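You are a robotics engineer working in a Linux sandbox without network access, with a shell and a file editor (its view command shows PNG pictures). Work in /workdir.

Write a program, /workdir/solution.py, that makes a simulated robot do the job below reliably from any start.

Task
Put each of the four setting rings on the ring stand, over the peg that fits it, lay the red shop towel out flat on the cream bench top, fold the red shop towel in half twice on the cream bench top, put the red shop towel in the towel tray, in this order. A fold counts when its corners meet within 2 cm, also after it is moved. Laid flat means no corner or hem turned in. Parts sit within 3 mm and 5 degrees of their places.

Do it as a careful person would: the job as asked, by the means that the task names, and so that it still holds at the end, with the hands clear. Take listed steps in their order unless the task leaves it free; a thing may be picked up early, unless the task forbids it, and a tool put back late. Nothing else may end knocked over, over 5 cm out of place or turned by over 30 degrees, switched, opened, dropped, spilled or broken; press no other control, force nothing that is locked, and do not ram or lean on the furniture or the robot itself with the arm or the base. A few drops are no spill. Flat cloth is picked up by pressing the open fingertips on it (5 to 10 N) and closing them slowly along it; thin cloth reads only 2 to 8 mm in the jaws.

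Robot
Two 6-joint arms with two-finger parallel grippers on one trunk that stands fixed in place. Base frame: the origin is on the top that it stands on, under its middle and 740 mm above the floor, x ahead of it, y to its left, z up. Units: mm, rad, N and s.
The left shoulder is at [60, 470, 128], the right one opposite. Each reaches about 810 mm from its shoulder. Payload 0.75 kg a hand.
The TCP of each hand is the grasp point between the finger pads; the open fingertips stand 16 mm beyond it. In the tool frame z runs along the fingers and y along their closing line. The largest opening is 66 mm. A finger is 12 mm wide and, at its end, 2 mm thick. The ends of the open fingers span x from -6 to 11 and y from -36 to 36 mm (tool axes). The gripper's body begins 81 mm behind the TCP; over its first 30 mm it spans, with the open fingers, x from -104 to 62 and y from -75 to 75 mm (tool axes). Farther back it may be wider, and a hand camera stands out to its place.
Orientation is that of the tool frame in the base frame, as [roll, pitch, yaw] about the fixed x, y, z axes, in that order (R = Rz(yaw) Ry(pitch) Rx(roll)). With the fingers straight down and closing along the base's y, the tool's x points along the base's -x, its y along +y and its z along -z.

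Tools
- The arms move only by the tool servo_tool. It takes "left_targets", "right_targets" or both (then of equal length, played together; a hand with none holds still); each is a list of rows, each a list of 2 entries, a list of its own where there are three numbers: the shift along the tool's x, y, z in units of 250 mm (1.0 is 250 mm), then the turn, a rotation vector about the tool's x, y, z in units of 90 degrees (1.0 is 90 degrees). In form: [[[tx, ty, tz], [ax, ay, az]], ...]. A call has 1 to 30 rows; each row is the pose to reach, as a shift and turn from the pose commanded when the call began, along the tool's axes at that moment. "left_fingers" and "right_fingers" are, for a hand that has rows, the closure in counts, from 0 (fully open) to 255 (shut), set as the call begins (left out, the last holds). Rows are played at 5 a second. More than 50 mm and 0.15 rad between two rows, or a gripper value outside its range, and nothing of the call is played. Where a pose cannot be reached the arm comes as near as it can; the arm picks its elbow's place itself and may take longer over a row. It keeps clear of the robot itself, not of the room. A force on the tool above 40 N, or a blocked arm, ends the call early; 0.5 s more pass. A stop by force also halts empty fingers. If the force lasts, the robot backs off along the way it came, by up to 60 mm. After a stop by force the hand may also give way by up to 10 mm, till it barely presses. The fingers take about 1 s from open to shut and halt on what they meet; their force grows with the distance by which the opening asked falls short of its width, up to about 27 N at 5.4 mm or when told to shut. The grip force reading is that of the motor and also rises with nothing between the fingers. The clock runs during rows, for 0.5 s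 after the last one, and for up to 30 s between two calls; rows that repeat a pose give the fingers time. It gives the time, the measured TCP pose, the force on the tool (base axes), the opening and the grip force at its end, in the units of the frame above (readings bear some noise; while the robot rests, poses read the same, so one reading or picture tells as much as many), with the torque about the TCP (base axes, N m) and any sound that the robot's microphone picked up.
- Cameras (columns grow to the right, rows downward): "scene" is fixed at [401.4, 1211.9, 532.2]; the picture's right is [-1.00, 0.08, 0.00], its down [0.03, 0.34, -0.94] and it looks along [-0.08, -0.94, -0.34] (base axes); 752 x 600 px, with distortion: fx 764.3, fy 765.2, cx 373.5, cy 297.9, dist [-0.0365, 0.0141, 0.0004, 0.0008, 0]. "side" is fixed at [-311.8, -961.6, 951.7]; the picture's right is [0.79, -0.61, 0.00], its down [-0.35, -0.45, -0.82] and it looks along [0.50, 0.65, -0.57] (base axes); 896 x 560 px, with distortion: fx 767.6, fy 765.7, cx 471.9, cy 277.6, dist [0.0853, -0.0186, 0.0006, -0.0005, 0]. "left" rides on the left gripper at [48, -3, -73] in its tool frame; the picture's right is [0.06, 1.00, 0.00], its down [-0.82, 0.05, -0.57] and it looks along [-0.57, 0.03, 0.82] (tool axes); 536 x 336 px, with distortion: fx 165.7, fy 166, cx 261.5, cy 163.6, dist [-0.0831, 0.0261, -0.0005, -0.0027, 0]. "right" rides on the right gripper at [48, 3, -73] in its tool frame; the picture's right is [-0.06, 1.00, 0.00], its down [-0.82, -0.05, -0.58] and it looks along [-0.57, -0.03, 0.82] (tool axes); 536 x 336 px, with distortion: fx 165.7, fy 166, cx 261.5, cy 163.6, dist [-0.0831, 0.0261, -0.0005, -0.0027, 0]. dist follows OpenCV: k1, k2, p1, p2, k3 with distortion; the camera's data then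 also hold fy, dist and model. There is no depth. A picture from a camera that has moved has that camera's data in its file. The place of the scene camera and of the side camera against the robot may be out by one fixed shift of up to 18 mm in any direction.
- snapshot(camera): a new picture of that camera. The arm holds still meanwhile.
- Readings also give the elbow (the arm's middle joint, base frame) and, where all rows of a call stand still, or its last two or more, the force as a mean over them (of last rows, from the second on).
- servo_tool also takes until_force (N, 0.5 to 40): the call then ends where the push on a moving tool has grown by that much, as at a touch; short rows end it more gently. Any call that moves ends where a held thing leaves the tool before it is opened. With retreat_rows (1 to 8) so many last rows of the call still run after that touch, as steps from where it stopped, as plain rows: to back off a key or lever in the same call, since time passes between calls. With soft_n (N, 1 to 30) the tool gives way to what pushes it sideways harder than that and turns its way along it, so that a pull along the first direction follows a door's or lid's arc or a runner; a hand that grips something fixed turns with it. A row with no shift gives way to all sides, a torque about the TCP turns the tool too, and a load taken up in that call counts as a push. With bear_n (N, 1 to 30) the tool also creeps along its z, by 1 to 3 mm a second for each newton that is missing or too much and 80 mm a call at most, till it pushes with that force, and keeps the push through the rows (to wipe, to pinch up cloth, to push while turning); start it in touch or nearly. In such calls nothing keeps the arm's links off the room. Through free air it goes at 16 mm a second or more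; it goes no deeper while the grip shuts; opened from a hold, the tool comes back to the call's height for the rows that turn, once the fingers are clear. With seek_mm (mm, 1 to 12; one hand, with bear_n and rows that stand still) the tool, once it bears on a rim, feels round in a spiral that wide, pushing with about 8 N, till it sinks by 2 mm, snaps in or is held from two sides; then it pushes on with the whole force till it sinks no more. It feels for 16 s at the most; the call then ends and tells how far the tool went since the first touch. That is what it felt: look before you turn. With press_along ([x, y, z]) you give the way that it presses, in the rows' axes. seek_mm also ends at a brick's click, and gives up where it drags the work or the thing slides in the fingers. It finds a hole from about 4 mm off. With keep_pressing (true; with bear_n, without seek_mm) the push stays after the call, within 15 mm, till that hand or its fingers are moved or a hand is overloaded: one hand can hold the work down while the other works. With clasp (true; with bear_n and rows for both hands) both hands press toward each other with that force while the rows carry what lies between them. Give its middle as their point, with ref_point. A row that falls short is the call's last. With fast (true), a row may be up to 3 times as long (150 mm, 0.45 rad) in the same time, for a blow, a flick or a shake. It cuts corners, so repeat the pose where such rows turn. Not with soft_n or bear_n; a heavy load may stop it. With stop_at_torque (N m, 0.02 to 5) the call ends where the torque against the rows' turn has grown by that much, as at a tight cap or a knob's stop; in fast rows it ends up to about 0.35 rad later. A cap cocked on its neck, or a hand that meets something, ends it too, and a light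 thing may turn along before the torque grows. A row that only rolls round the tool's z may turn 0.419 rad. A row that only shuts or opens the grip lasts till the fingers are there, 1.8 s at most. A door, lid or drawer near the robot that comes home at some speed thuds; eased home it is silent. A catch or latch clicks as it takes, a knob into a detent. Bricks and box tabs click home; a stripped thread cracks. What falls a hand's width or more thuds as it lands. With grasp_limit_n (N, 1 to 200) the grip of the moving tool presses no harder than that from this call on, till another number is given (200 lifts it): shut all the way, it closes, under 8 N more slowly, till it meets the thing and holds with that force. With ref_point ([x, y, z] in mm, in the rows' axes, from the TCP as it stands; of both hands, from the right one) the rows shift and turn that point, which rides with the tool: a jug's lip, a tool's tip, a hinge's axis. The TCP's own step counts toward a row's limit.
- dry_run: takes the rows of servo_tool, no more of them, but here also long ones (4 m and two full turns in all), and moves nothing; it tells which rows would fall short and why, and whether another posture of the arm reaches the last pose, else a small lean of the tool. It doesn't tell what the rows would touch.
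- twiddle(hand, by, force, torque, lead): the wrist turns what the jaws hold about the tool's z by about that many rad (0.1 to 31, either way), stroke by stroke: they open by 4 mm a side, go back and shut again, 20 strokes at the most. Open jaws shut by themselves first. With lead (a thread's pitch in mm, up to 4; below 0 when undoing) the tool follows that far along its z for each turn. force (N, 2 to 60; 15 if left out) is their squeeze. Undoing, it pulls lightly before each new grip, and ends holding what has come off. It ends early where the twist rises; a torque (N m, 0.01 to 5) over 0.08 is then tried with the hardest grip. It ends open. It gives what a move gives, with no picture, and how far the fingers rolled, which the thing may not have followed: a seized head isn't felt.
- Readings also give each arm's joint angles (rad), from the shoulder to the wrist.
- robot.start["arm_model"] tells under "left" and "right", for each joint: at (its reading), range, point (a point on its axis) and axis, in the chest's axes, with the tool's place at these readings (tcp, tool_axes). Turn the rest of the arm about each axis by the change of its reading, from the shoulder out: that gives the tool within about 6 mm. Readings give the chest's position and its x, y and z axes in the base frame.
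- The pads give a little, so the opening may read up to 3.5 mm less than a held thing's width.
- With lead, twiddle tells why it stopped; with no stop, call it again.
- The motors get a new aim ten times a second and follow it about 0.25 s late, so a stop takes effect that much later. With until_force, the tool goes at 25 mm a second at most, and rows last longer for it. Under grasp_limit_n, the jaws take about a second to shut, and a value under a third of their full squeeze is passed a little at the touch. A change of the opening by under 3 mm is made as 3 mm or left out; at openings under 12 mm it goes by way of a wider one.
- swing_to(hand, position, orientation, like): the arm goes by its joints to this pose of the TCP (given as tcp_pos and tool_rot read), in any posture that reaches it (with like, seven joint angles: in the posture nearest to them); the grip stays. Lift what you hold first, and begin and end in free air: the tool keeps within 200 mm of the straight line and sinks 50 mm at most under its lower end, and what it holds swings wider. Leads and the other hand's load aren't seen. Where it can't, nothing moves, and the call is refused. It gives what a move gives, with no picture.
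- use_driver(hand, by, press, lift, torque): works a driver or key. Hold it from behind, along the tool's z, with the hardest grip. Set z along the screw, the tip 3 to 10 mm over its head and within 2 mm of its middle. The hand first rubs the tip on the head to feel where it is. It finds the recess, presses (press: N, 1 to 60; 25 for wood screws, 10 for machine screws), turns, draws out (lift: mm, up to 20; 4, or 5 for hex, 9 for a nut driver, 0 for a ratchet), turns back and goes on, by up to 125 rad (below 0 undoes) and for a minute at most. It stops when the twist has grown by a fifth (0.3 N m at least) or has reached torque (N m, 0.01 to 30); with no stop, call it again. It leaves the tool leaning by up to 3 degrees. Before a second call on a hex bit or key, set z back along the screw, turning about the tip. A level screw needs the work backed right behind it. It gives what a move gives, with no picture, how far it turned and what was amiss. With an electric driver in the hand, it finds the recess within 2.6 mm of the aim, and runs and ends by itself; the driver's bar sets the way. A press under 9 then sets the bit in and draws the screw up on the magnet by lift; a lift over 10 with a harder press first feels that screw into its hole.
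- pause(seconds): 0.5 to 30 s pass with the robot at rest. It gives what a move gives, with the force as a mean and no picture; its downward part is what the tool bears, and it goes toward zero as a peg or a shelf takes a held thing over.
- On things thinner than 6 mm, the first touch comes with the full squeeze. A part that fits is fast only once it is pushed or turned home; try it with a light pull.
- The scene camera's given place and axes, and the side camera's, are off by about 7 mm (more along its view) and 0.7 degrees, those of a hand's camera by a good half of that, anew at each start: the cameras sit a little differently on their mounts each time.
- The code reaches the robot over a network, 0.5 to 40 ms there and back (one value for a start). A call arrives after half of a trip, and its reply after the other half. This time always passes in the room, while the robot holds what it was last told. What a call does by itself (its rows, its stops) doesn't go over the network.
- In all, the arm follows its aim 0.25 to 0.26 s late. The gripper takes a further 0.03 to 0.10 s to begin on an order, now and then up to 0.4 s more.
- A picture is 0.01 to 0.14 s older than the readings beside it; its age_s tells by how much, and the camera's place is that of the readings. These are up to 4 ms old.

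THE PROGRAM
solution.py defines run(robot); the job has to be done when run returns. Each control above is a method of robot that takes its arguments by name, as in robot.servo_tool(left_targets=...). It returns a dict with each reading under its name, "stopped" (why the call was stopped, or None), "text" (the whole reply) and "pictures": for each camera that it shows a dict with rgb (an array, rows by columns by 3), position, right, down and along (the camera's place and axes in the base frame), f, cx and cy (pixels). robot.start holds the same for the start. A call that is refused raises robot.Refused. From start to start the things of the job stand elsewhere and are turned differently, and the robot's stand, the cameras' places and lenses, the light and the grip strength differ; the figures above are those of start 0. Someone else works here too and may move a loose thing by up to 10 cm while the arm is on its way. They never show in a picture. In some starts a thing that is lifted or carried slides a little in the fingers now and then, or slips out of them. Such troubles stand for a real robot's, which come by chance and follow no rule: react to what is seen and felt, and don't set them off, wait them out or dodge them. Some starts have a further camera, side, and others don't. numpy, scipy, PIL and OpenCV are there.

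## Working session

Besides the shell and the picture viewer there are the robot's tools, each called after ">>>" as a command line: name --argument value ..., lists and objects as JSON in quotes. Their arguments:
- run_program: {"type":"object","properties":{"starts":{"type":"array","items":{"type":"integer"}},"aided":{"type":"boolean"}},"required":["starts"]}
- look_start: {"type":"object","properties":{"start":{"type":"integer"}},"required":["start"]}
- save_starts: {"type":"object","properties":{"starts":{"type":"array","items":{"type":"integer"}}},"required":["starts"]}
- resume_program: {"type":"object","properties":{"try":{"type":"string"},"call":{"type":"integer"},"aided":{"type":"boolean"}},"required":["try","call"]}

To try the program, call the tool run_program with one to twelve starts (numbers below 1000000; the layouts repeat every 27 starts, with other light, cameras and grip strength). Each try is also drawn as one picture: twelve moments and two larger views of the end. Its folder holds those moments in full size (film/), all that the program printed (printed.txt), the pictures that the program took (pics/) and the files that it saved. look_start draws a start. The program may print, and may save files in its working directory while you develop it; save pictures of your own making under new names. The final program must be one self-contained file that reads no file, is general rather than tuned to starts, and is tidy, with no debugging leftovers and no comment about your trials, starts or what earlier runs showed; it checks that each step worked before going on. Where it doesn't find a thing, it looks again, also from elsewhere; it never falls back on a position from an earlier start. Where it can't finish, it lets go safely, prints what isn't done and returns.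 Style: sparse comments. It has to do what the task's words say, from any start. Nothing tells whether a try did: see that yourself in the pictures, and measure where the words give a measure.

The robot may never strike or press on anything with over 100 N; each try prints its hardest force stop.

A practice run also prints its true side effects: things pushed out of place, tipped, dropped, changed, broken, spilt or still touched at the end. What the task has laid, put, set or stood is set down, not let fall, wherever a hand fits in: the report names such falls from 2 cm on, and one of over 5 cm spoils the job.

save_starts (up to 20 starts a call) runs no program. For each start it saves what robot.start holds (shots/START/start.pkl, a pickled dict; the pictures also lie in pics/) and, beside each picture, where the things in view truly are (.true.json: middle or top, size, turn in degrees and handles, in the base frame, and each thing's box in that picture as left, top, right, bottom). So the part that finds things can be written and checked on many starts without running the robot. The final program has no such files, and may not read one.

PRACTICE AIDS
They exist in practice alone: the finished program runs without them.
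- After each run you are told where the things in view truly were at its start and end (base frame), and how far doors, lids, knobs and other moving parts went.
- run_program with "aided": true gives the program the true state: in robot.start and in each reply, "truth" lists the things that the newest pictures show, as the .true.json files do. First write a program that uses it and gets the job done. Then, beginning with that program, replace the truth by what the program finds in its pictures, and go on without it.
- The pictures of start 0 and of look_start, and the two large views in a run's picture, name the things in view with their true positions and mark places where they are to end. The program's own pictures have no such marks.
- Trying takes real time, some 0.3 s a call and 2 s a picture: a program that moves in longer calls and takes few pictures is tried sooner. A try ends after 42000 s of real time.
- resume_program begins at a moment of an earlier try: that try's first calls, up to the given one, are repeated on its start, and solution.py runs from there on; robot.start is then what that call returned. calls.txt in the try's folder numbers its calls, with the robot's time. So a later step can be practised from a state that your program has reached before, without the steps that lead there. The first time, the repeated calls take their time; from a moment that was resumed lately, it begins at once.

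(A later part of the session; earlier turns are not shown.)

View /tmp/st0.png

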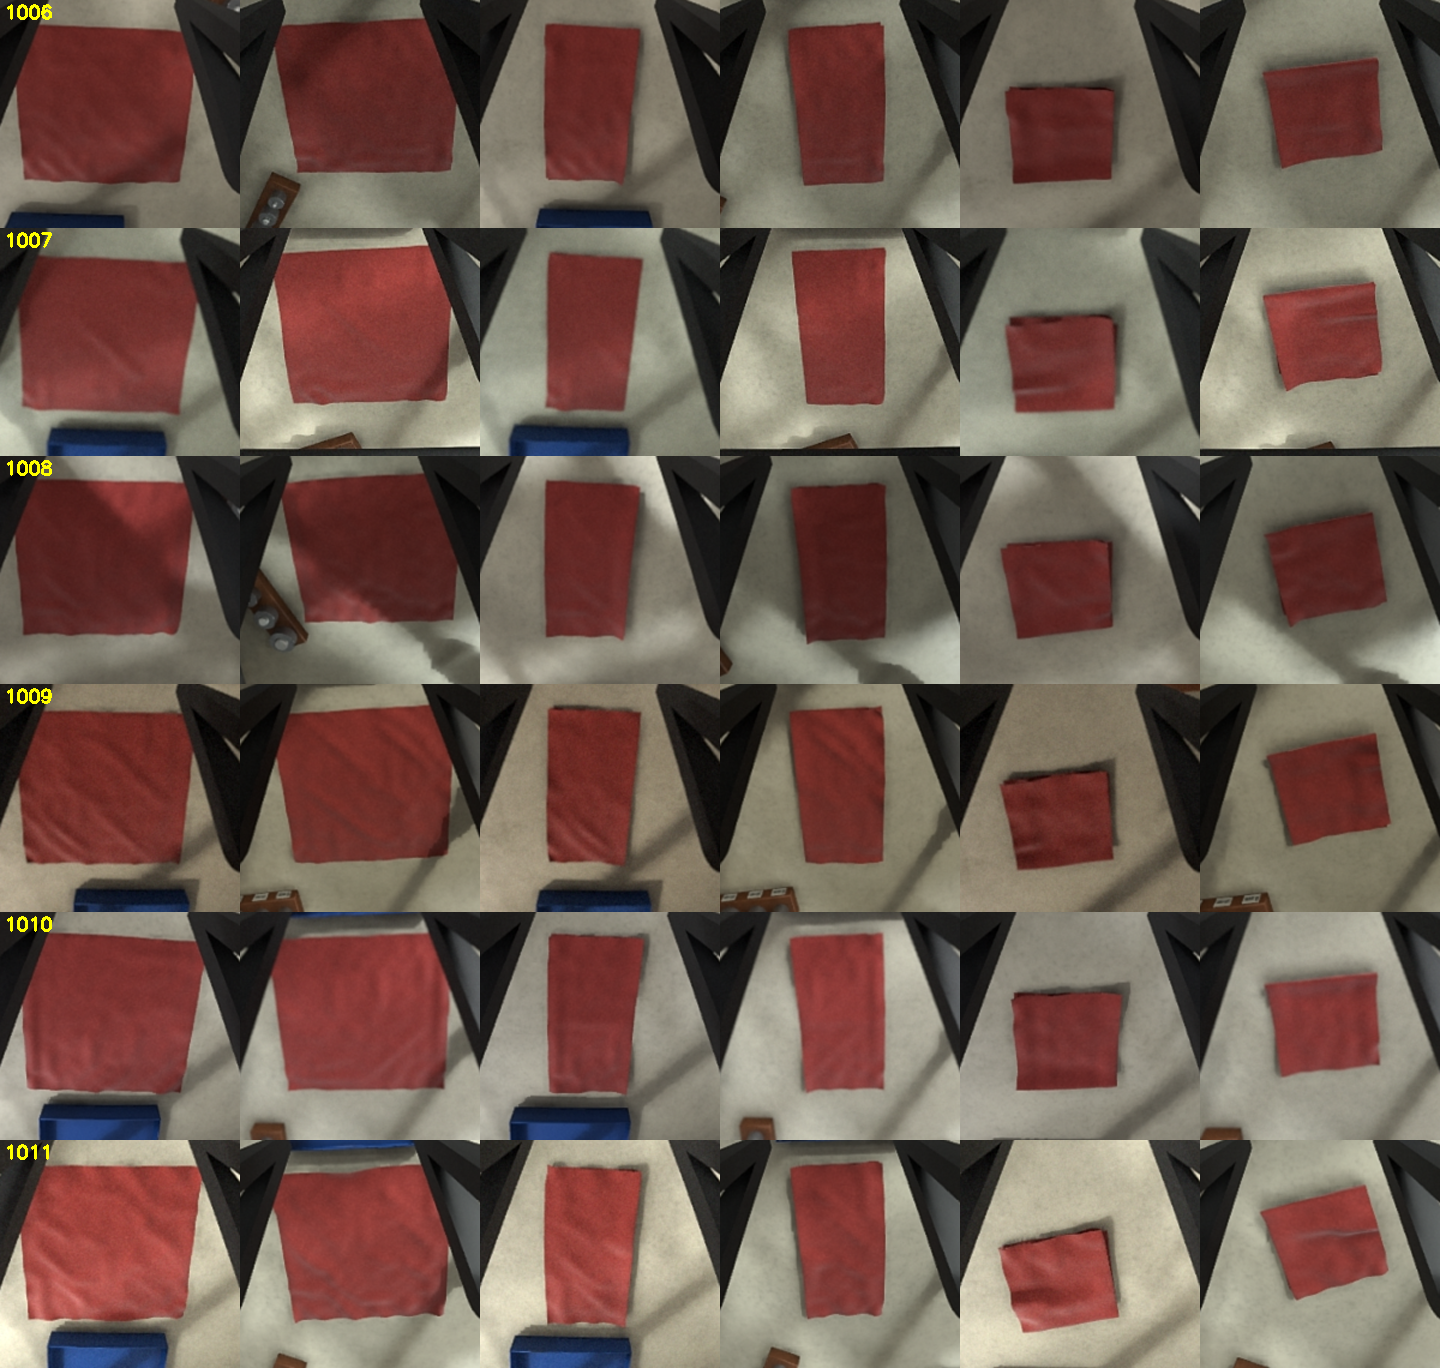

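View /tmp/st1.png

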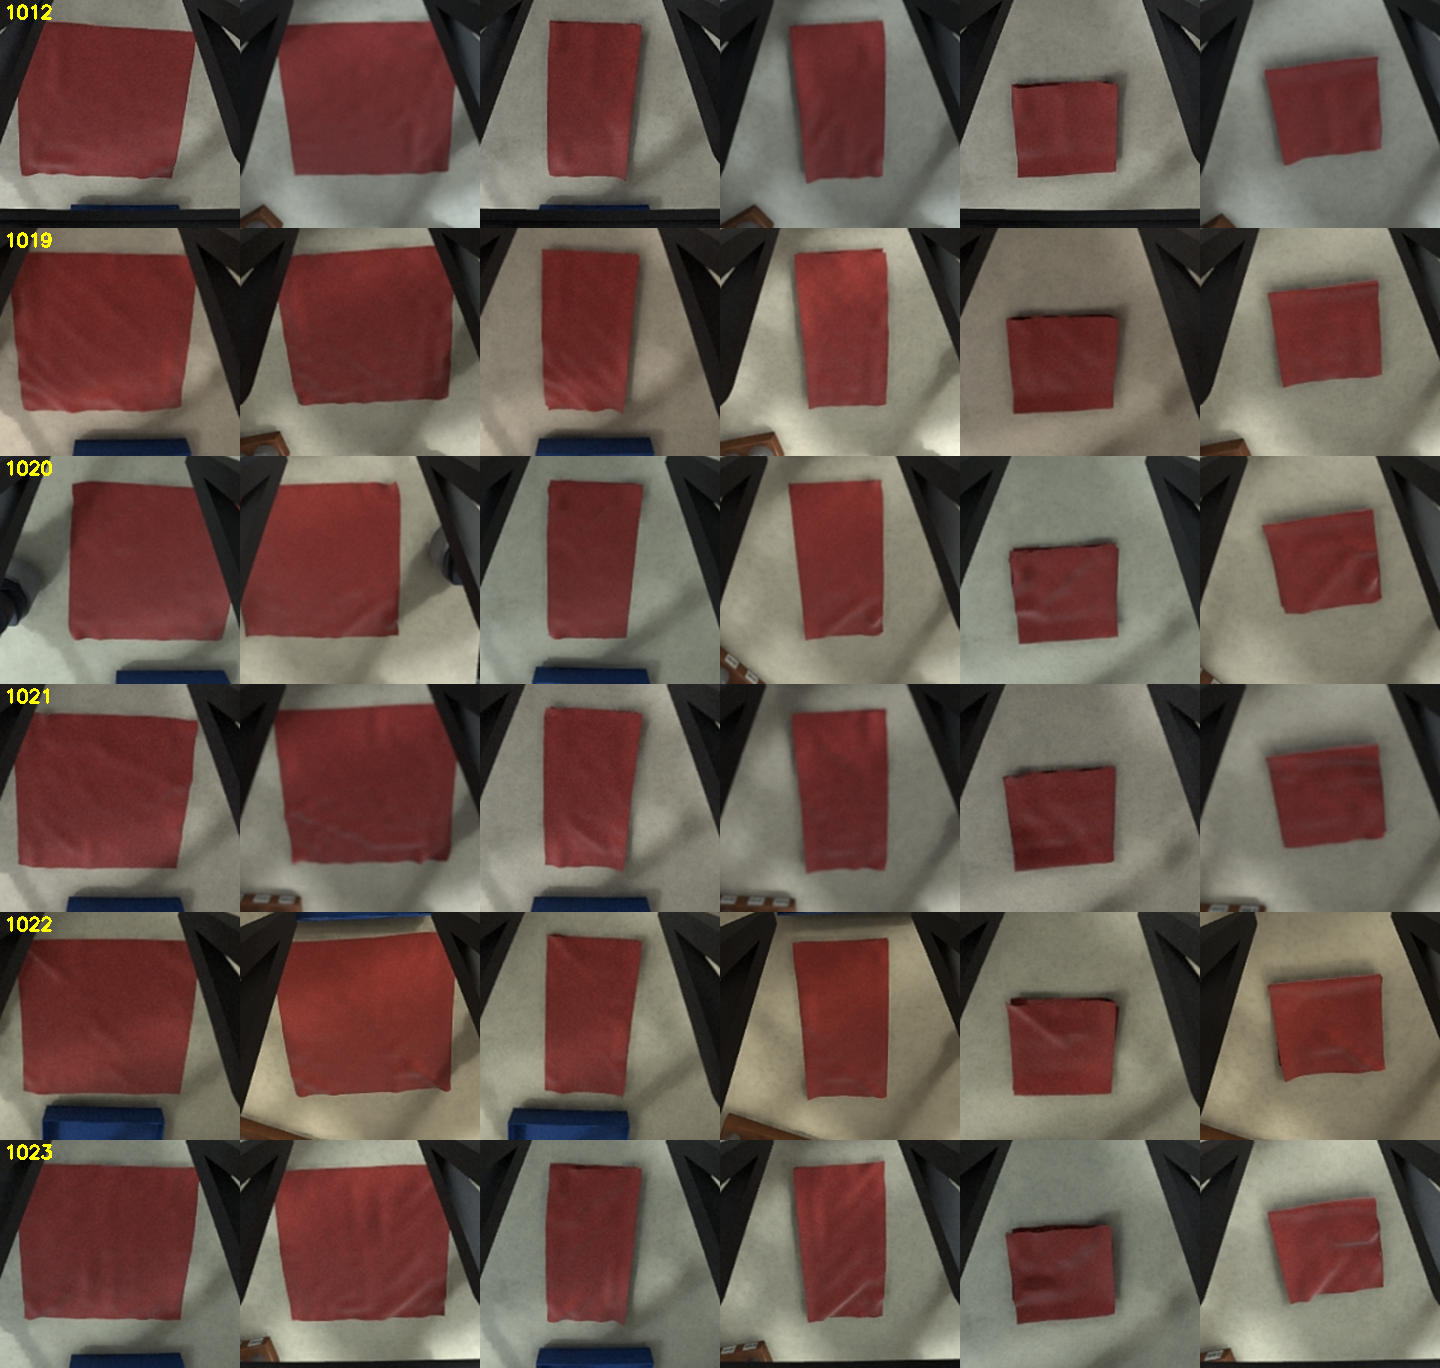

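View /workdir/runs/169_start1023/film.png

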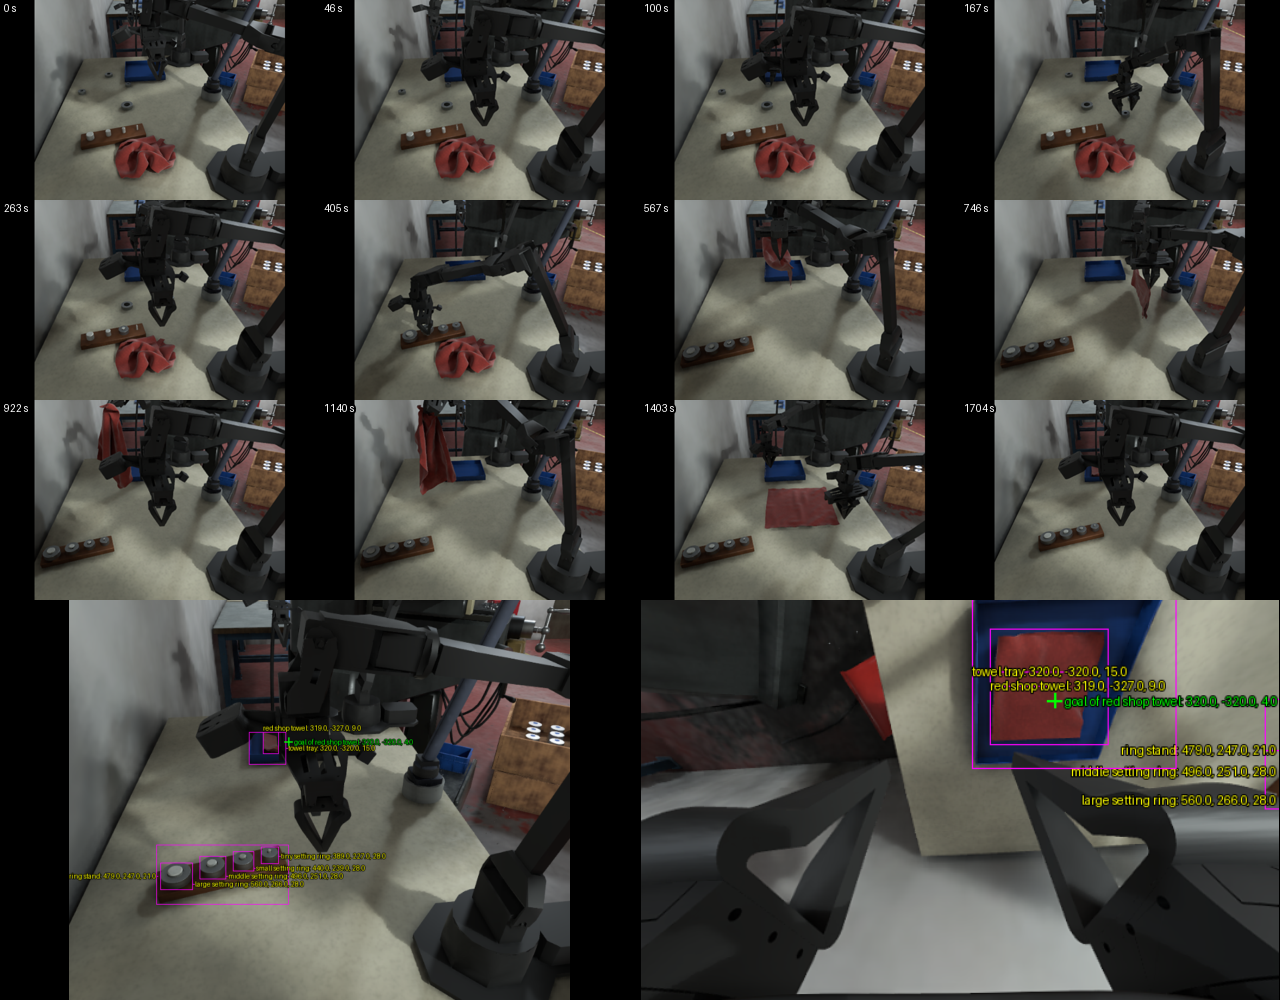

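```bash
cd /workdir && sed -n 1,560p solution.py
```

```text
"""Rings onto their pegs, then spread, fold and stow the shop towel."""
import itertools

import cv2
import numpy as np
from scipy.optimize import least_squares
from scipy.spatial.transform import Rotation

cv2.setNumThreads(1)

HANDS = ("left", "right")
JOINTS = [0, 1, 3, 4, 5, 6]
UP = np.array([0.0, 0.0, 1.0])
OPEN = 66.0
TIP = 16.0
CLEAR = 125.0


class Trouble(Exception):
    """A step did not work out."""


class Lost(Trouble):
    """A thing is not where it was."""


class Missed(Trouble):
    """The fingers shut on nothing."""


class Refusal(Trouble):
    """The robot would not make a move."""


# ---------------------------------------------------------------- geometry

def rot(v):
    return cv2.Rodrigues(np.asarray(v, float))[0]


def rot_y(a):
    c, s = np.cos(a), np.sin(a)
    return np.array([[c, 0, s], [0, 1, 0], [-s, 0, c]])


def rot_z(a):
    c, s = np.cos(a), np.sin(a)
    return np.array([[c, -s, 0], [s, c, 0], [0, 0, 1]])


def turn_of(R):
    return Rotation.from_matrix(R).as_rotvec()


def pose(p, R):
    T = np.eye(4)
    T[:3, :3], T[:3, 3] = R, p
    return T


def invert(T):
    return pose(-T[:3, :3].T @ T[:3, 3], T[:3, :3].T)


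def carry(T, points):
    return np.asarray(points, float) @ T[:3, :3].T + T[:3, 3]


def shifted(T, d):
    return pose(T[:3, 3] + d, T[:3, :3])


def blend(A, B, t):
    R = A[:3, :3] @ rot(t * turn_of(A[:3, :3].T @ B[:3, :3]))
    return pose(A[:3, 3] + t * (B[:3, 3] - A[:3, 3]), R)


def gap(A, B):
    """Distance and angle between two poses."""
    c = (np.sum(A[:3, :3] * B[:3, :3]) - 1) / 2
    return norm(A[:3, 3] - B[:3, 3]), np.arccos(np.clip(c, -1, 1))


def norm(v):
    return np.linalg.norm(v, axis=-1)


def unit(v):
    v = np.asarray(v, float)
    return v / np.maximum(norm(v), 1e-9)[..., None]


def way(a):
    return np.stack([np.cos(a), np.sin(a)], -1)


def bearing(v):
    return np.arctan2(v[..., 1], v[..., 0])


def wrap(a):
    return (a + np.pi) % (2 * np.pi) - np.pi


def across(v):
    return np.stack([-v[..., 1], v[..., 0]], -1)


def at(xy, z):
    xy = np.asarray(xy, float)[..., :2]
    return np.concatenate([xy, np.broadcast_to(z, xy.shape[:-1])[..., None]], -1)


def frame(place):
    """The pose of a thing that stands at (x, y, turn)."""
    return pose(at(place, 0.0), rot_z(place[2]))


def compass(n):
    return way(np.arange(n) * 2 * np.pi / n)


def attitude(heading, lean=0.0, toward=None):
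    """Fingers down, camera facing `heading`, fingers leaning by `lean` to `toward`."""
    toward = heading if toward is None else toward
    return rot_z(toward) @ rot_y(-lean) @ rot_z(heading - toward) @ np.diag([-1.0, 1.0, -1.0])


# ---------------------------------------------------------------- arms

class Arm:
    """Kinematics of one arm, its calibration and what it was last told."""

    def __init__(self, name, start):
        model = start["arm_model"][name]
        points = np.array(model["point"])[JOINTS]
        q = np.array(model["at"])[JOINTS]
        self.name = name
        self.limits = np.array(model["range"])[JOINTS]
        self.sign = np.sign(model["axis"][0][2])
        self.shoulder = points[1] + start["chest position"]
        self.upper = (rot_z(self.sign * q[0]) @ rot_y(q[1])).T @ (points[2] - points[1]) * [1, 0, 1]
        self.fore = norm(points[4] - points[2])
        self.hand = norm(np.array(model["tcp"]) - points[4])
        self.rest = pose(self.shoulder * [1, 1, 0] + [260, 0, 280], attitude(0.0))
        self.offset = np.zeros(6)
        self.mount_given = None
        self.mount_error = np.eye(4)
        self.read(start)
        self.forget_command()

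    def read(self, reply):
        R = Rotation.from_euler("xyz", reply[self.name + "_tool_rot"]).as_matrix()
        self.reading = pose(reply[self.name + "_tcp_pos"], R)
        self.q = self.joints(self.reading)
        self.force = np.array(reply.get(self.name + "_mean force", reply[self.name + "_contact_force"]))
        self.width = reply[self.name + "_gripper_width"]

    def forget_command(self):
        self.command = self.q - (self.play(self.q, 1) + self.play(self.q, -1)) / 2
        self.in_step = False

    def strayed(self):
        lag = self.q - self.command
        return np.any(lag < self.play(self.q, 1) - 0.06) or np.any(lag > self.play(self.q, -1) + 0.06)

    def tool(self, q):
        base = rot_z(self.sign * q[0])
        elbow = base @ rot_y(q[1] + q[2])
        R = elbow @ rot_z(self.sign * q[3]) @ rot_y(q[4]) @ rot_z(self.sign * q[5])
        p = self.shoulder + base @ rot_y(q[1]) @ self.upper + elbow[:, 2] * self.fore + R[:, 2] * self.hand
        return pose(p, R)

    def joints(self, T):
        w = T[:3, 3] - self.hand * T[:3, 2] - self.shoulder
        a, b, d = norm(self.upper), self.fore, norm(w)
        crank = np.arctan2(self.upper[0], self.upper[2])
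        bend = np.arccos(np.clip((d * d - a * a - b * b) / (2 * a * b), -1, 1))
        slope = np.arctan2(np.hypot(w[0], w[1]), w[2]) - np.arctan2(b * np.sin(bend), a + b * np.cos(bend))
        swing = np.arctan2(w[1], w[0])
        R = (rot_z(swing) @ rot_y(slope + bend)).T @ T[:3, :3]
        roll, pitch = np.arctan2(R[1, 2], R[0, 2]), np.arccos(np.clip(R[2, 2], -1, 1))
        spin = np.arctan2(R[2, 1], -R[2, 0])
        if abs(roll) > 2.0 and pitch < 0.8:
            roll, pitch, spin = wrap(roll + np.pi), -pitch, wrap(spin + np.pi)
        return np.array([self.sign * swing, slope - crank, bend + crank, self.sign * roll, pitch, self.sign * spin])

    def stretch(self, T):
        return norm(T[:3, 3] - self.hand * T[:3, 2] - self.shoulder)

    def reaches(self, T, stretch=586.0):
        if not 170 < self.stretch(T) < stretch:
            return False
        q, margin = self.joints(T) - self.offset, np.array([0.1, 0.05, 0.1, 0.1, 0.08, 0.18])
        inside = np.all(q > self.limits[:, 0] + margin) and np.all(q < self.limits[:, 1] - margin)
        return bool(inside and q[4] > 0.15 and abs(q[3]) < 1.9)

    def can_follow(self, route):
        """Whether all poses are in reach, without a joint having to swing round between them."""
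        q = np.array([self.joints(T) for T in route])
        return all(self.reaches(T, 600) for T in route[1:]) and np.abs(np.diff(q, axis=0)).max() < 2.0

    def play(self, q, direction):
        """How far each joint stays off its command after moving that way."""
        out = norm((rot_y(q[1]) @ self.upper + rot_y(q[1] + q[2])[:, 2] * self.fore)[:1])
        rising = np.array([-3.0, 2.0, -1.0, -3.0, -4.0, -4.0])
        falling = np.array([3.0, 0.085 * out, 16.0, 3.0, 4.0, 4.0])
        return np.where(np.asarray(direction) > 0, rising, falling) / 1000

    @property
    def true(self):
        return self.tool(self.q + self.offset)

    @property
    def mount(self):
        return self.mount_given @ self.mount_error

    def outward(self, p):
        return bearing(np.asarray(p, float)[:2] - self.shoulder[:2])

    def span(self, p):
        return norm(np.asarray(p, float)[..., :2] - self.shoulder[:2])


class Rig:
    """Moves and pictures, all in calibrated poses."""

    def __init__(self, robot):
        self.robot = robot
        self.arms = {h: Arm(h, robot.start) for h in HANDS}
        self.stopped, self.time = None, 0.0
        for h, arm in self.arms.items():
            arm.mount_given = invert(arm.reading) @ View(robot.start["pictures"][h]).T

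    def call(self, tool, **arguments):
        try:
            reply = getattr(self.robot, tool)(**arguments)
        except self.robot.Refused as refusal:
            raise Refusal(str(refusal))
        for arm in self.arms.values():
            arm.read(reply)
        self.stopped, self.time = reply["stopped"], reply["time"]
        return reply

    def pause(self, seconds=0.5):
        self.call("pause", seconds=seconds)

    def look(self, hand):
        view = View(self.robot.snapshot(camera=hand)["pictures"][hand])
        view.arm = arm = self.arms[hand]
        view.q = arm.joints(view.T @ invert(arm.mount_given))
        view.width = arm.width
        view.place()
        return view

    def send(self, paths, widths=None, **options):
        """Play joint commands as rows."""
        rows = max(len(p) for p in paths.values())
        paths = {h: list(p) + [p[-1]] * (rows - len(p)) for h, p in paths.items()}
        for first in range(0, rows, 30):
            arguments = dict(options)
            for h, path in paths.items():
                arm = self.arms[h]
                back = invert(arm.tool(arm.command))
                steps = [back @ arm.tool(q) for q in path[first:first + 30]]
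                arguments[h + "_targets"] = [
                    [(D[:3, 3] / 250).tolist(), (turn_of(D[:3, :3]) / (np.pi / 2)).tolist()] for D in steps]
                if widths and h in widths:
                    arguments[h + "_fingers"] = int(round(255 * (1 - np.clip(widths[h] / OPEN, 0, 1))))
            self.call("servo_tool", **arguments)
            for h, path in paths.items():
                self.arms[h].command = path[first:first + 30][-1]
                if self.stopped or "bear_n" in options or self.arms[h].strayed():
                    self.arms[h].forget_command()
            if self.stopped:
                raise Trouble(self.stopped)

    def follow(self, paths, rest=1, **options):
        """Follow true joint paths, leading each joint by its play."""
        commands = {}
        for h, path in paths.items():
            arm = self.arms[h]
            last, lag, commands[h] = arm.q, arm.q - arm.command, []
            for q in path:
                q = q - arm.offset
                step = q - last
                if np.abs(step).max() > 1.0:
                    raise Refusal("the wrist can't follow that way")
                room = np.minimum(4 * np.abs(step), 0.02)
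                lag = lag + np.clip(arm.play(q, step) - lag, -room, room)
                commands[h].append(q - lag)
                last = q
            commands[h] += commands[h][-1:] * rest
        self.send(self.within_row_limits(commands, 3.1 if options.get("fast") else 1), **options)

    def within_row_limits(self, commands, pace=1):
        rows = max(len(p) for p in commands.values())
        paths = {h: [self.arms[h].command] + p + p[-1:] * (rows - len(p)) for h, p in commands.items()}
        out = {h: [] for h in paths}
        for k in range(rows):
            gaps = [gap(self.arms[h].tool(p[k]), self.arms[h].tool(p[k + 1])) for h, p in paths.items()]
            n = int(max(max(d / 47, a / 0.14) for d, a in gaps) / pace) + 1
            for h, p in paths.items():
                out[h] += [p[k] + (p[k + 1] - p[k]) * (i + 1) / n for i in range(n)]
        return out

    def move(self, goals, step=30.0, **options):
        """Straight moves through one pose or a list of poses a hand, the hands in time."""
        goals = {h: [self.arms[h].true] + (g if isinstance(g, list) else [g]) for h, g in goals.items()}
        paths = {h: [] for h in goals}
        for k in range(len(next(iter(goals.values()))) - 1):
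            gaps = [gap(g[k], g[k + 1]) for g in goals.values()]
            n = int(max(max(d / step, a / 0.11) for d, a in gaps)) + 1
            for h, g in goals.items():
                paths[h] += [self.arms[h].joints(blend(g[k], g[k + 1], (i + 1) / n)) for i in range(n)]
        self.follow(paths, **options)

    def travel(self, goals, floor=0.0, step=42.0, **options):
        """Go by the joints, rising to `floor` first and coming down from it last."""
        routes = {}
        for h, goal in goals.items():
            arm = self.arms[h]
            routes[h] = [arm.true, self.raised(arm, arm.true, floor), self.raised(arm, goal, floor), goal]
        if not all(self.arms[h].in_step for h in goals):
            self.move({h: r[1] for h, r in routes.items()})
            for h in goals:
                self.get_in_step(h)
                routes[h][0] = routes[h][1] = self.arms[h].true
        paths = {h: [] for h in goals}
        for k in range(3):
            ends = {h: [self.arms[h].joints(T) for T in r[k:k + 2]] for h, r in routes.items()}
            size = max(max(gap(r[k], r[k + 1])[0] / step, np.abs(ends[h][1] - ends[h][0]).max() / 0.125)
                       for h, r in routes.items())
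            n = int(np.ceil(size - 0.05))
            for h, (a, b) in ends.items():
                for i in range(n):
                    t = (i + 1) / n
                    on_line = self.arms[h].joints(blend(routes[h][k], routes[h][k + 1], t))
                    paths[h].append(a + (b - a) * t if k == 1 else on_line)
        if not next(iter(paths.values())):
            paths = {h: [self.arms[h].joints(goal)] for h, goal in goals.items()}
        self.follow(paths, **options)

    @staticmethod
    def raised(arm, T, z):
        """The pose lifted to height z, drawn toward the shoulder as far as reach demands."""
        if T[2, 3] >= z:
            return T
        T = pose(at(T[:3, 3], z), T[:3, :3])
        for _ in range(40):
            if arm.stretch(T) < 598:
                break
            T = shifted(T, -5 * at(way(arm.outward(T[:3, 3])), 0))
        return T

    def get_in_step(self, hand, goal=None):
        """Rows count from the commanded pose, which only an absolute move makes known."""
        arm = self.arms[hand]
        if goal is None and arm.in_step:
            return
        q = arm.command
        if goal is not None:
            q = arm.joints(goal) - arm.offset
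            q = q - arm.play(q, q - arm.q)
        T = arm.tool(q)
        try:
            self.call("swing_to", hand=hand, position=T[:3, 3].tolist(), like=np.insert(q, 2, 0.0).tolist(),
                      orientation=Rotation.from_matrix(T[:3, :3]).as_euler("xyz").tolist())
        except Refusal:
            return None if goal is None else self.move({hand: goal}, step=10)
        arm.command, arm.in_step = q, True
        if self.stopped:
            arm.forget_command()
            raise Trouble(self.stopped)

    def creep(self, hand, goals):
        """Go through close-set poses one call each, learning the joints' play on the way."""
        arm, joint, extra = self.arms[hand], np.arange(6), np.zeros((2, 6))
        for goal in goals:
            q = arm.joints(goal) - arm.offset
            step = q - arm.q
            moving, side = np.abs(step) * [450, 450, 380, 200, 200, 60] > 0.25, (step > 0).astype(int)
            lag, expected = arm.q - arm.command, arm.play(q, step)
            command = np.where(moving, q - expected - extra[side, joint], arm.command)
            n = int(gap(arm.true, goal)[0] / 6) + 1
            first = arm.command + np.where(moving, lag - expected - extra[side, joint], 0) * 0.7
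            rows = [first + (command - first) * (k + 1) / n for k in range(n)]
            self.send(self.within_row_limits({hand: rows + rows[-1:]}))
            extra[side, joint] = np.where(moving, arm.q - arm.command - expected, extra[side, joint])

    def grip(self, widths, rows=5, **options):
        self.send({h: [self.arms[h].command] * rows for h in widths}, widths, **options)

    def press(self, hand, force, rows=4, wiggle=0.0, twist=0.0):
        """Bear straight down, circling and twisting a little if asked."""
        arm = self.arms[hand]
        T, t = arm.tool(arm.command), np.linspace(0, 1, rows)
        circle = way(5 * np.pi * t) * np.minimum(1, 3 * np.minimum(t, 1 - t))[:, None]
        path = [arm.joints(pose(T[:3, 3] + at(wiggle * d, 0), rot_z(twist * d[0]) @ T[:3, :3])) for d in circle]
        self.send({hand: path}, bear_n=force, press_along=(-T[2, :3]).tolist())

    def make_room(self, hand):
        """Send the other arm to its resting place."""
        for h, arm in self.arms.items():
            if h != hand and gap(arm.true, arm.rest)[0] > 40:
                self.travel({h: arm.rest}, floor=CLEAR, rest=0)


# ---------------------------------------------------------------- pictures

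class View:
    """One picture with its camera."""

    def __init__(self, picture):
        self.rgb = np.ascontiguousarray(picture["rgb"])
        self.K = np.array([[picture["f"], 0, picture["cx"]],
                           [0, picture.get("fy", picture["f"]), picture["cy"]], [0, 0, 1.0]])
        self.dist = np.array(picture.get("dist", np.zeros(5)), float)
        u, _, v = np.linalg.svd(np.array([picture["right"], picture["down"], picture["along"]], float).T)
        self.T = pose(picture["position"], u @ v)
        self.arm = self.q = self.width = self.tool = self.bench = None

    def place(self):
        self.tool = self.arm.tool(self.q + self.arm.offset)
        self.T = self.tool @ self.arm.mount

    @property
    def eye(self):
        return self.T[:3, 3]

    def project(self, points):
        c = (np.asarray(points, np.float32) - self.eye.astype(np.float32)) @ self.T[:3, :3].astype(np.float32)
        z = np.maximum(c[..., 2], 1e-3)
        x, y = c[..., 0] / z, c[..., 1] / z
        lost = (x * x + y * y > 6) | (z < 1)
        x, y = np.where(lost, 0, x), np.where(lost, 0, y)
        r = x * x + y * y
        k1, k2, p1, p2, k3 = self.dist.tolist()
        g = 1 + r * (k1 + r * (k2 + r * k3))
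        u = (x * g + 2 * p1 * x * y + p2 * (r + 2 * x * x)) * float(self.K[0, 0]) + float(self.K[0, 2])
        v = (y * g + p1 * (r + 2 * y * y) + 2 * p2 * x * y) * float(self.K[1, 1]) + float(self.K[1, 2])
        return np.stack([np.where(lost, -999, u), np.where(lost, -999, v)], -1)

    def rays(self, pixels):
        pixels = np.asarray(pixels, float)
        n = cv2.undistortPointsIter(pixels.reshape(-1, 1, 2), self.K, self.dist, None, None, (3, 20, 1e-6))
        return at(n.reshape(pixels.shape), 1.0) @ self.T[:3, :3].T

    def hit(self, pixels, z=0.0):
        d = self.rays(pixels)
        return self.eye + d * ((z - self.eye[2]) / np.minimum(d[..., 2], -1e-3))[..., None]

    def sample(self, image, points, outside=0):
        uv = self.project(points)
        flat = uv if uv.ndim == 3 else uv.reshape(1, -1, 2)
        out = cv2.remap(image, flat, None, cv2.INTER_LINEAR, borderValue=(outside,) * 4)
        return out.reshape(uv.shape[:-1] + image.shape[2:])

    def grain(self, points):
        """Size on the bench of one pixel, in mm."""
        depth = np.abs((points - self.eye) @ self.T[:3, 2])
        return depth / self.K[0, 0] * np.sqrt(depth / self.eye[2])

    def tones(self, blur=0.7):
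        """Log brightness, redness and blueness against the bench's own colour."""
        log = np.log(cv2.GaussianBlur(self.rgb.astype(np.float32), (0, 0), blur) + 6)
        tone = np.stack([log.mean(2), log[..., 0] - log[..., 1], log[..., 2] - log[..., 1]], -1)
        if self.bench is None:
            t = tone[::4, ::4].reshape(-1, 3)
            h, w = tone.shape[:2]
            p = self.hit(np.stack(np.meshgrid(np.arange(0, w, 4), np.arange(0, h, 4)), -1).reshape(-1, 2))
            pale = (np.abs(t[:, 1]) < 0.25) & (np.abs(t[:, 2] + 0.15) < 0.35) & (t[:, 0] > np.log(60))
            near = pale & (p[:, 0] > 0) & (p[:, 0] < 660) & (np.abs(p[:, 1]) < 530)
            chosen = t[near] if near.sum() > 100 else t[pale] if pale.any() else t
            self.bench = np.median(chosen, 0)
        return tone - self.bench

    def unhidden(self, blur=0.7):
        """The tones, unknown where the robot hides the scene."""
        tone = self.tones(blur)
        light, red, blue = np.moveaxis(self.tones(1.3), -1, 0)
        dark = (np.abs(red) < 0.2) & (np.abs(blue) < 0.35) & ((light < -1.25) | (light < -0.6) & (blue > 0.045))
        labels = cv2.connectedComponents(dark.astype(np.uint8))[1]
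        rim = np.unique(np.r_[labels[0], labels[-1], labels[:, 0], labels[:, -1]])
        tone[grow(grow(np.isin(labels, rim[rim > 0]), 6), -3)] = np.nan
        return tone

    def cover(self, points):
        """Mask of the hull of some points in the picture."""
        hull = cv2.convexHull(np.round(self.project(points)).astype(np.int32).reshape(-1, 2))
        return cv2.fillConvexPoly(np.zeros(self.rgb.shape[:2], np.uint8), hull, 1) > 0


class Grid:
    """A regular raster over the bench; rows run along x and columns along y."""

    def __init__(self, low, high, cell):
        self.low, self.cell = np.array(low, float), cell
        axes = [np.arange(a, b, cell, dtype=np.float32) for a, b in zip(low, high)]
        self.xy = np.stack(np.meshgrid(*axes, indexing="ij"), -1)
        self.shape = self.xy.shape[:2]

    def points(self, z=0.0):
        return at(self.xy, z).astype(np.float32)

    def place(self, index):
        return self.low + np.asarray(index, float) * self.cell

    def value(self, image, xy, outside=0):
        index = ((np.asarray(xy)[..., 1::-1] - self.low[::-1]) / self.cell).astype(np.float32)
        flat = index if index.ndim == 3 else index.reshape(1, -1, 2)
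        out = cv2.remap(np.asarray(image, np.float32), flat, None, cv2.INTER_LINEAR, borderValue=(outside,) * 4)
        return out.reshape(index.shape[:-1] + image.shape[2:])

    def polygon(self, corners):
        mask = np.zeros(self.shape, np.uint8)
        index = (np.asarray(corners)[:, 1::-1] - self.low[::-1]) / self.cell
        return cv2.fillPoly(mask, [np.round(index * 16).astype(np.int32)], 1, shift=4) > 0


def blur(image, sigma):
    return cv2.GaussianBlur(np.asarray(image, np.float32), (0, 0), sigma)


def grow(mask, radius):
    """Dilate, or erode for a negative radius."""
    disc = cv2.getStructuringElement(cv2.MORPH_ELLIPSE, (2 * abs(radius) + 1,) * 2)
    return (cv2.dilate if radius > 0 else cv2.erode)(mask.astype(np.uint8), disc) > 0


def largest(mask):
    n, labels, stats, _ = cv2.connectedComponentsWithStats(mask.astype(np.uint8))
    return labels == 1 + np.argmax(stats[1:, cv2.CC_STAT_AREA]) if n > 1 else mask


# ---------------------------------------------------------------- self-calibration

# TCP (y as for the left arm), heading, lean and the way of the lean
SURVEY = [((330, 500, 270), 0.0, 0.0, 0.0), ((490, 440, 250), -0.1, 0.2, -0.1),
          ((470, 200, 260), 0.0, 0.25, -0.5), ((400, 60, 220), 0.2, 0.35, -0.9),
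          ((300, 40, 240), -1.0, 0.2, -1.0), ((260, 150, 300), -1.1, -0.15, -1.1),
          ((230, 120, 170), -2.3, 0.0, 0.0), ((330, 130, 150), -0.6, 0.35, -2.0),
          ((340, 200, 190), 1.0, 0.2, 0.8), ((250, 260, 280), 0.0, -0.1, 0.0)]


def speckle(view, grid):
    """The bench's fine pattern as seen from above, and where it is seen."""
    tone = view.tones(1.2)
    light = tone[..., 0]
    slope = np.hypot(cv2.Sobel(light, cv2.CV_32F, 1, 0), cv2.Sobel(light, cv2.CV_32F, 0, 1)) / 8
    bare = (norm(tone[..., 1:]) < 0.09) & (light > -0.75) & (slope < 0.022) & (view.rgb.max(2) < 252)
    points = grid.points()
    layers = np.dstack([blur(np.log(view.rgb.mean(2) + 5), 0.6), grow(bare, -2)]).astype(np.float32)
    top = view.sample(layers, points)
    seen = ((top[..., 1] > 0.99) & (view.grain(points) < 4)).astype(np.float32)

    def mean(image, sigma):
        return blur(image * seen, sigma) / (blur(seen, sigma) + 1e-6)

    band = (mean(top[..., 0], 1.0) - mean(top[..., 0], 3.5)) * seen
```

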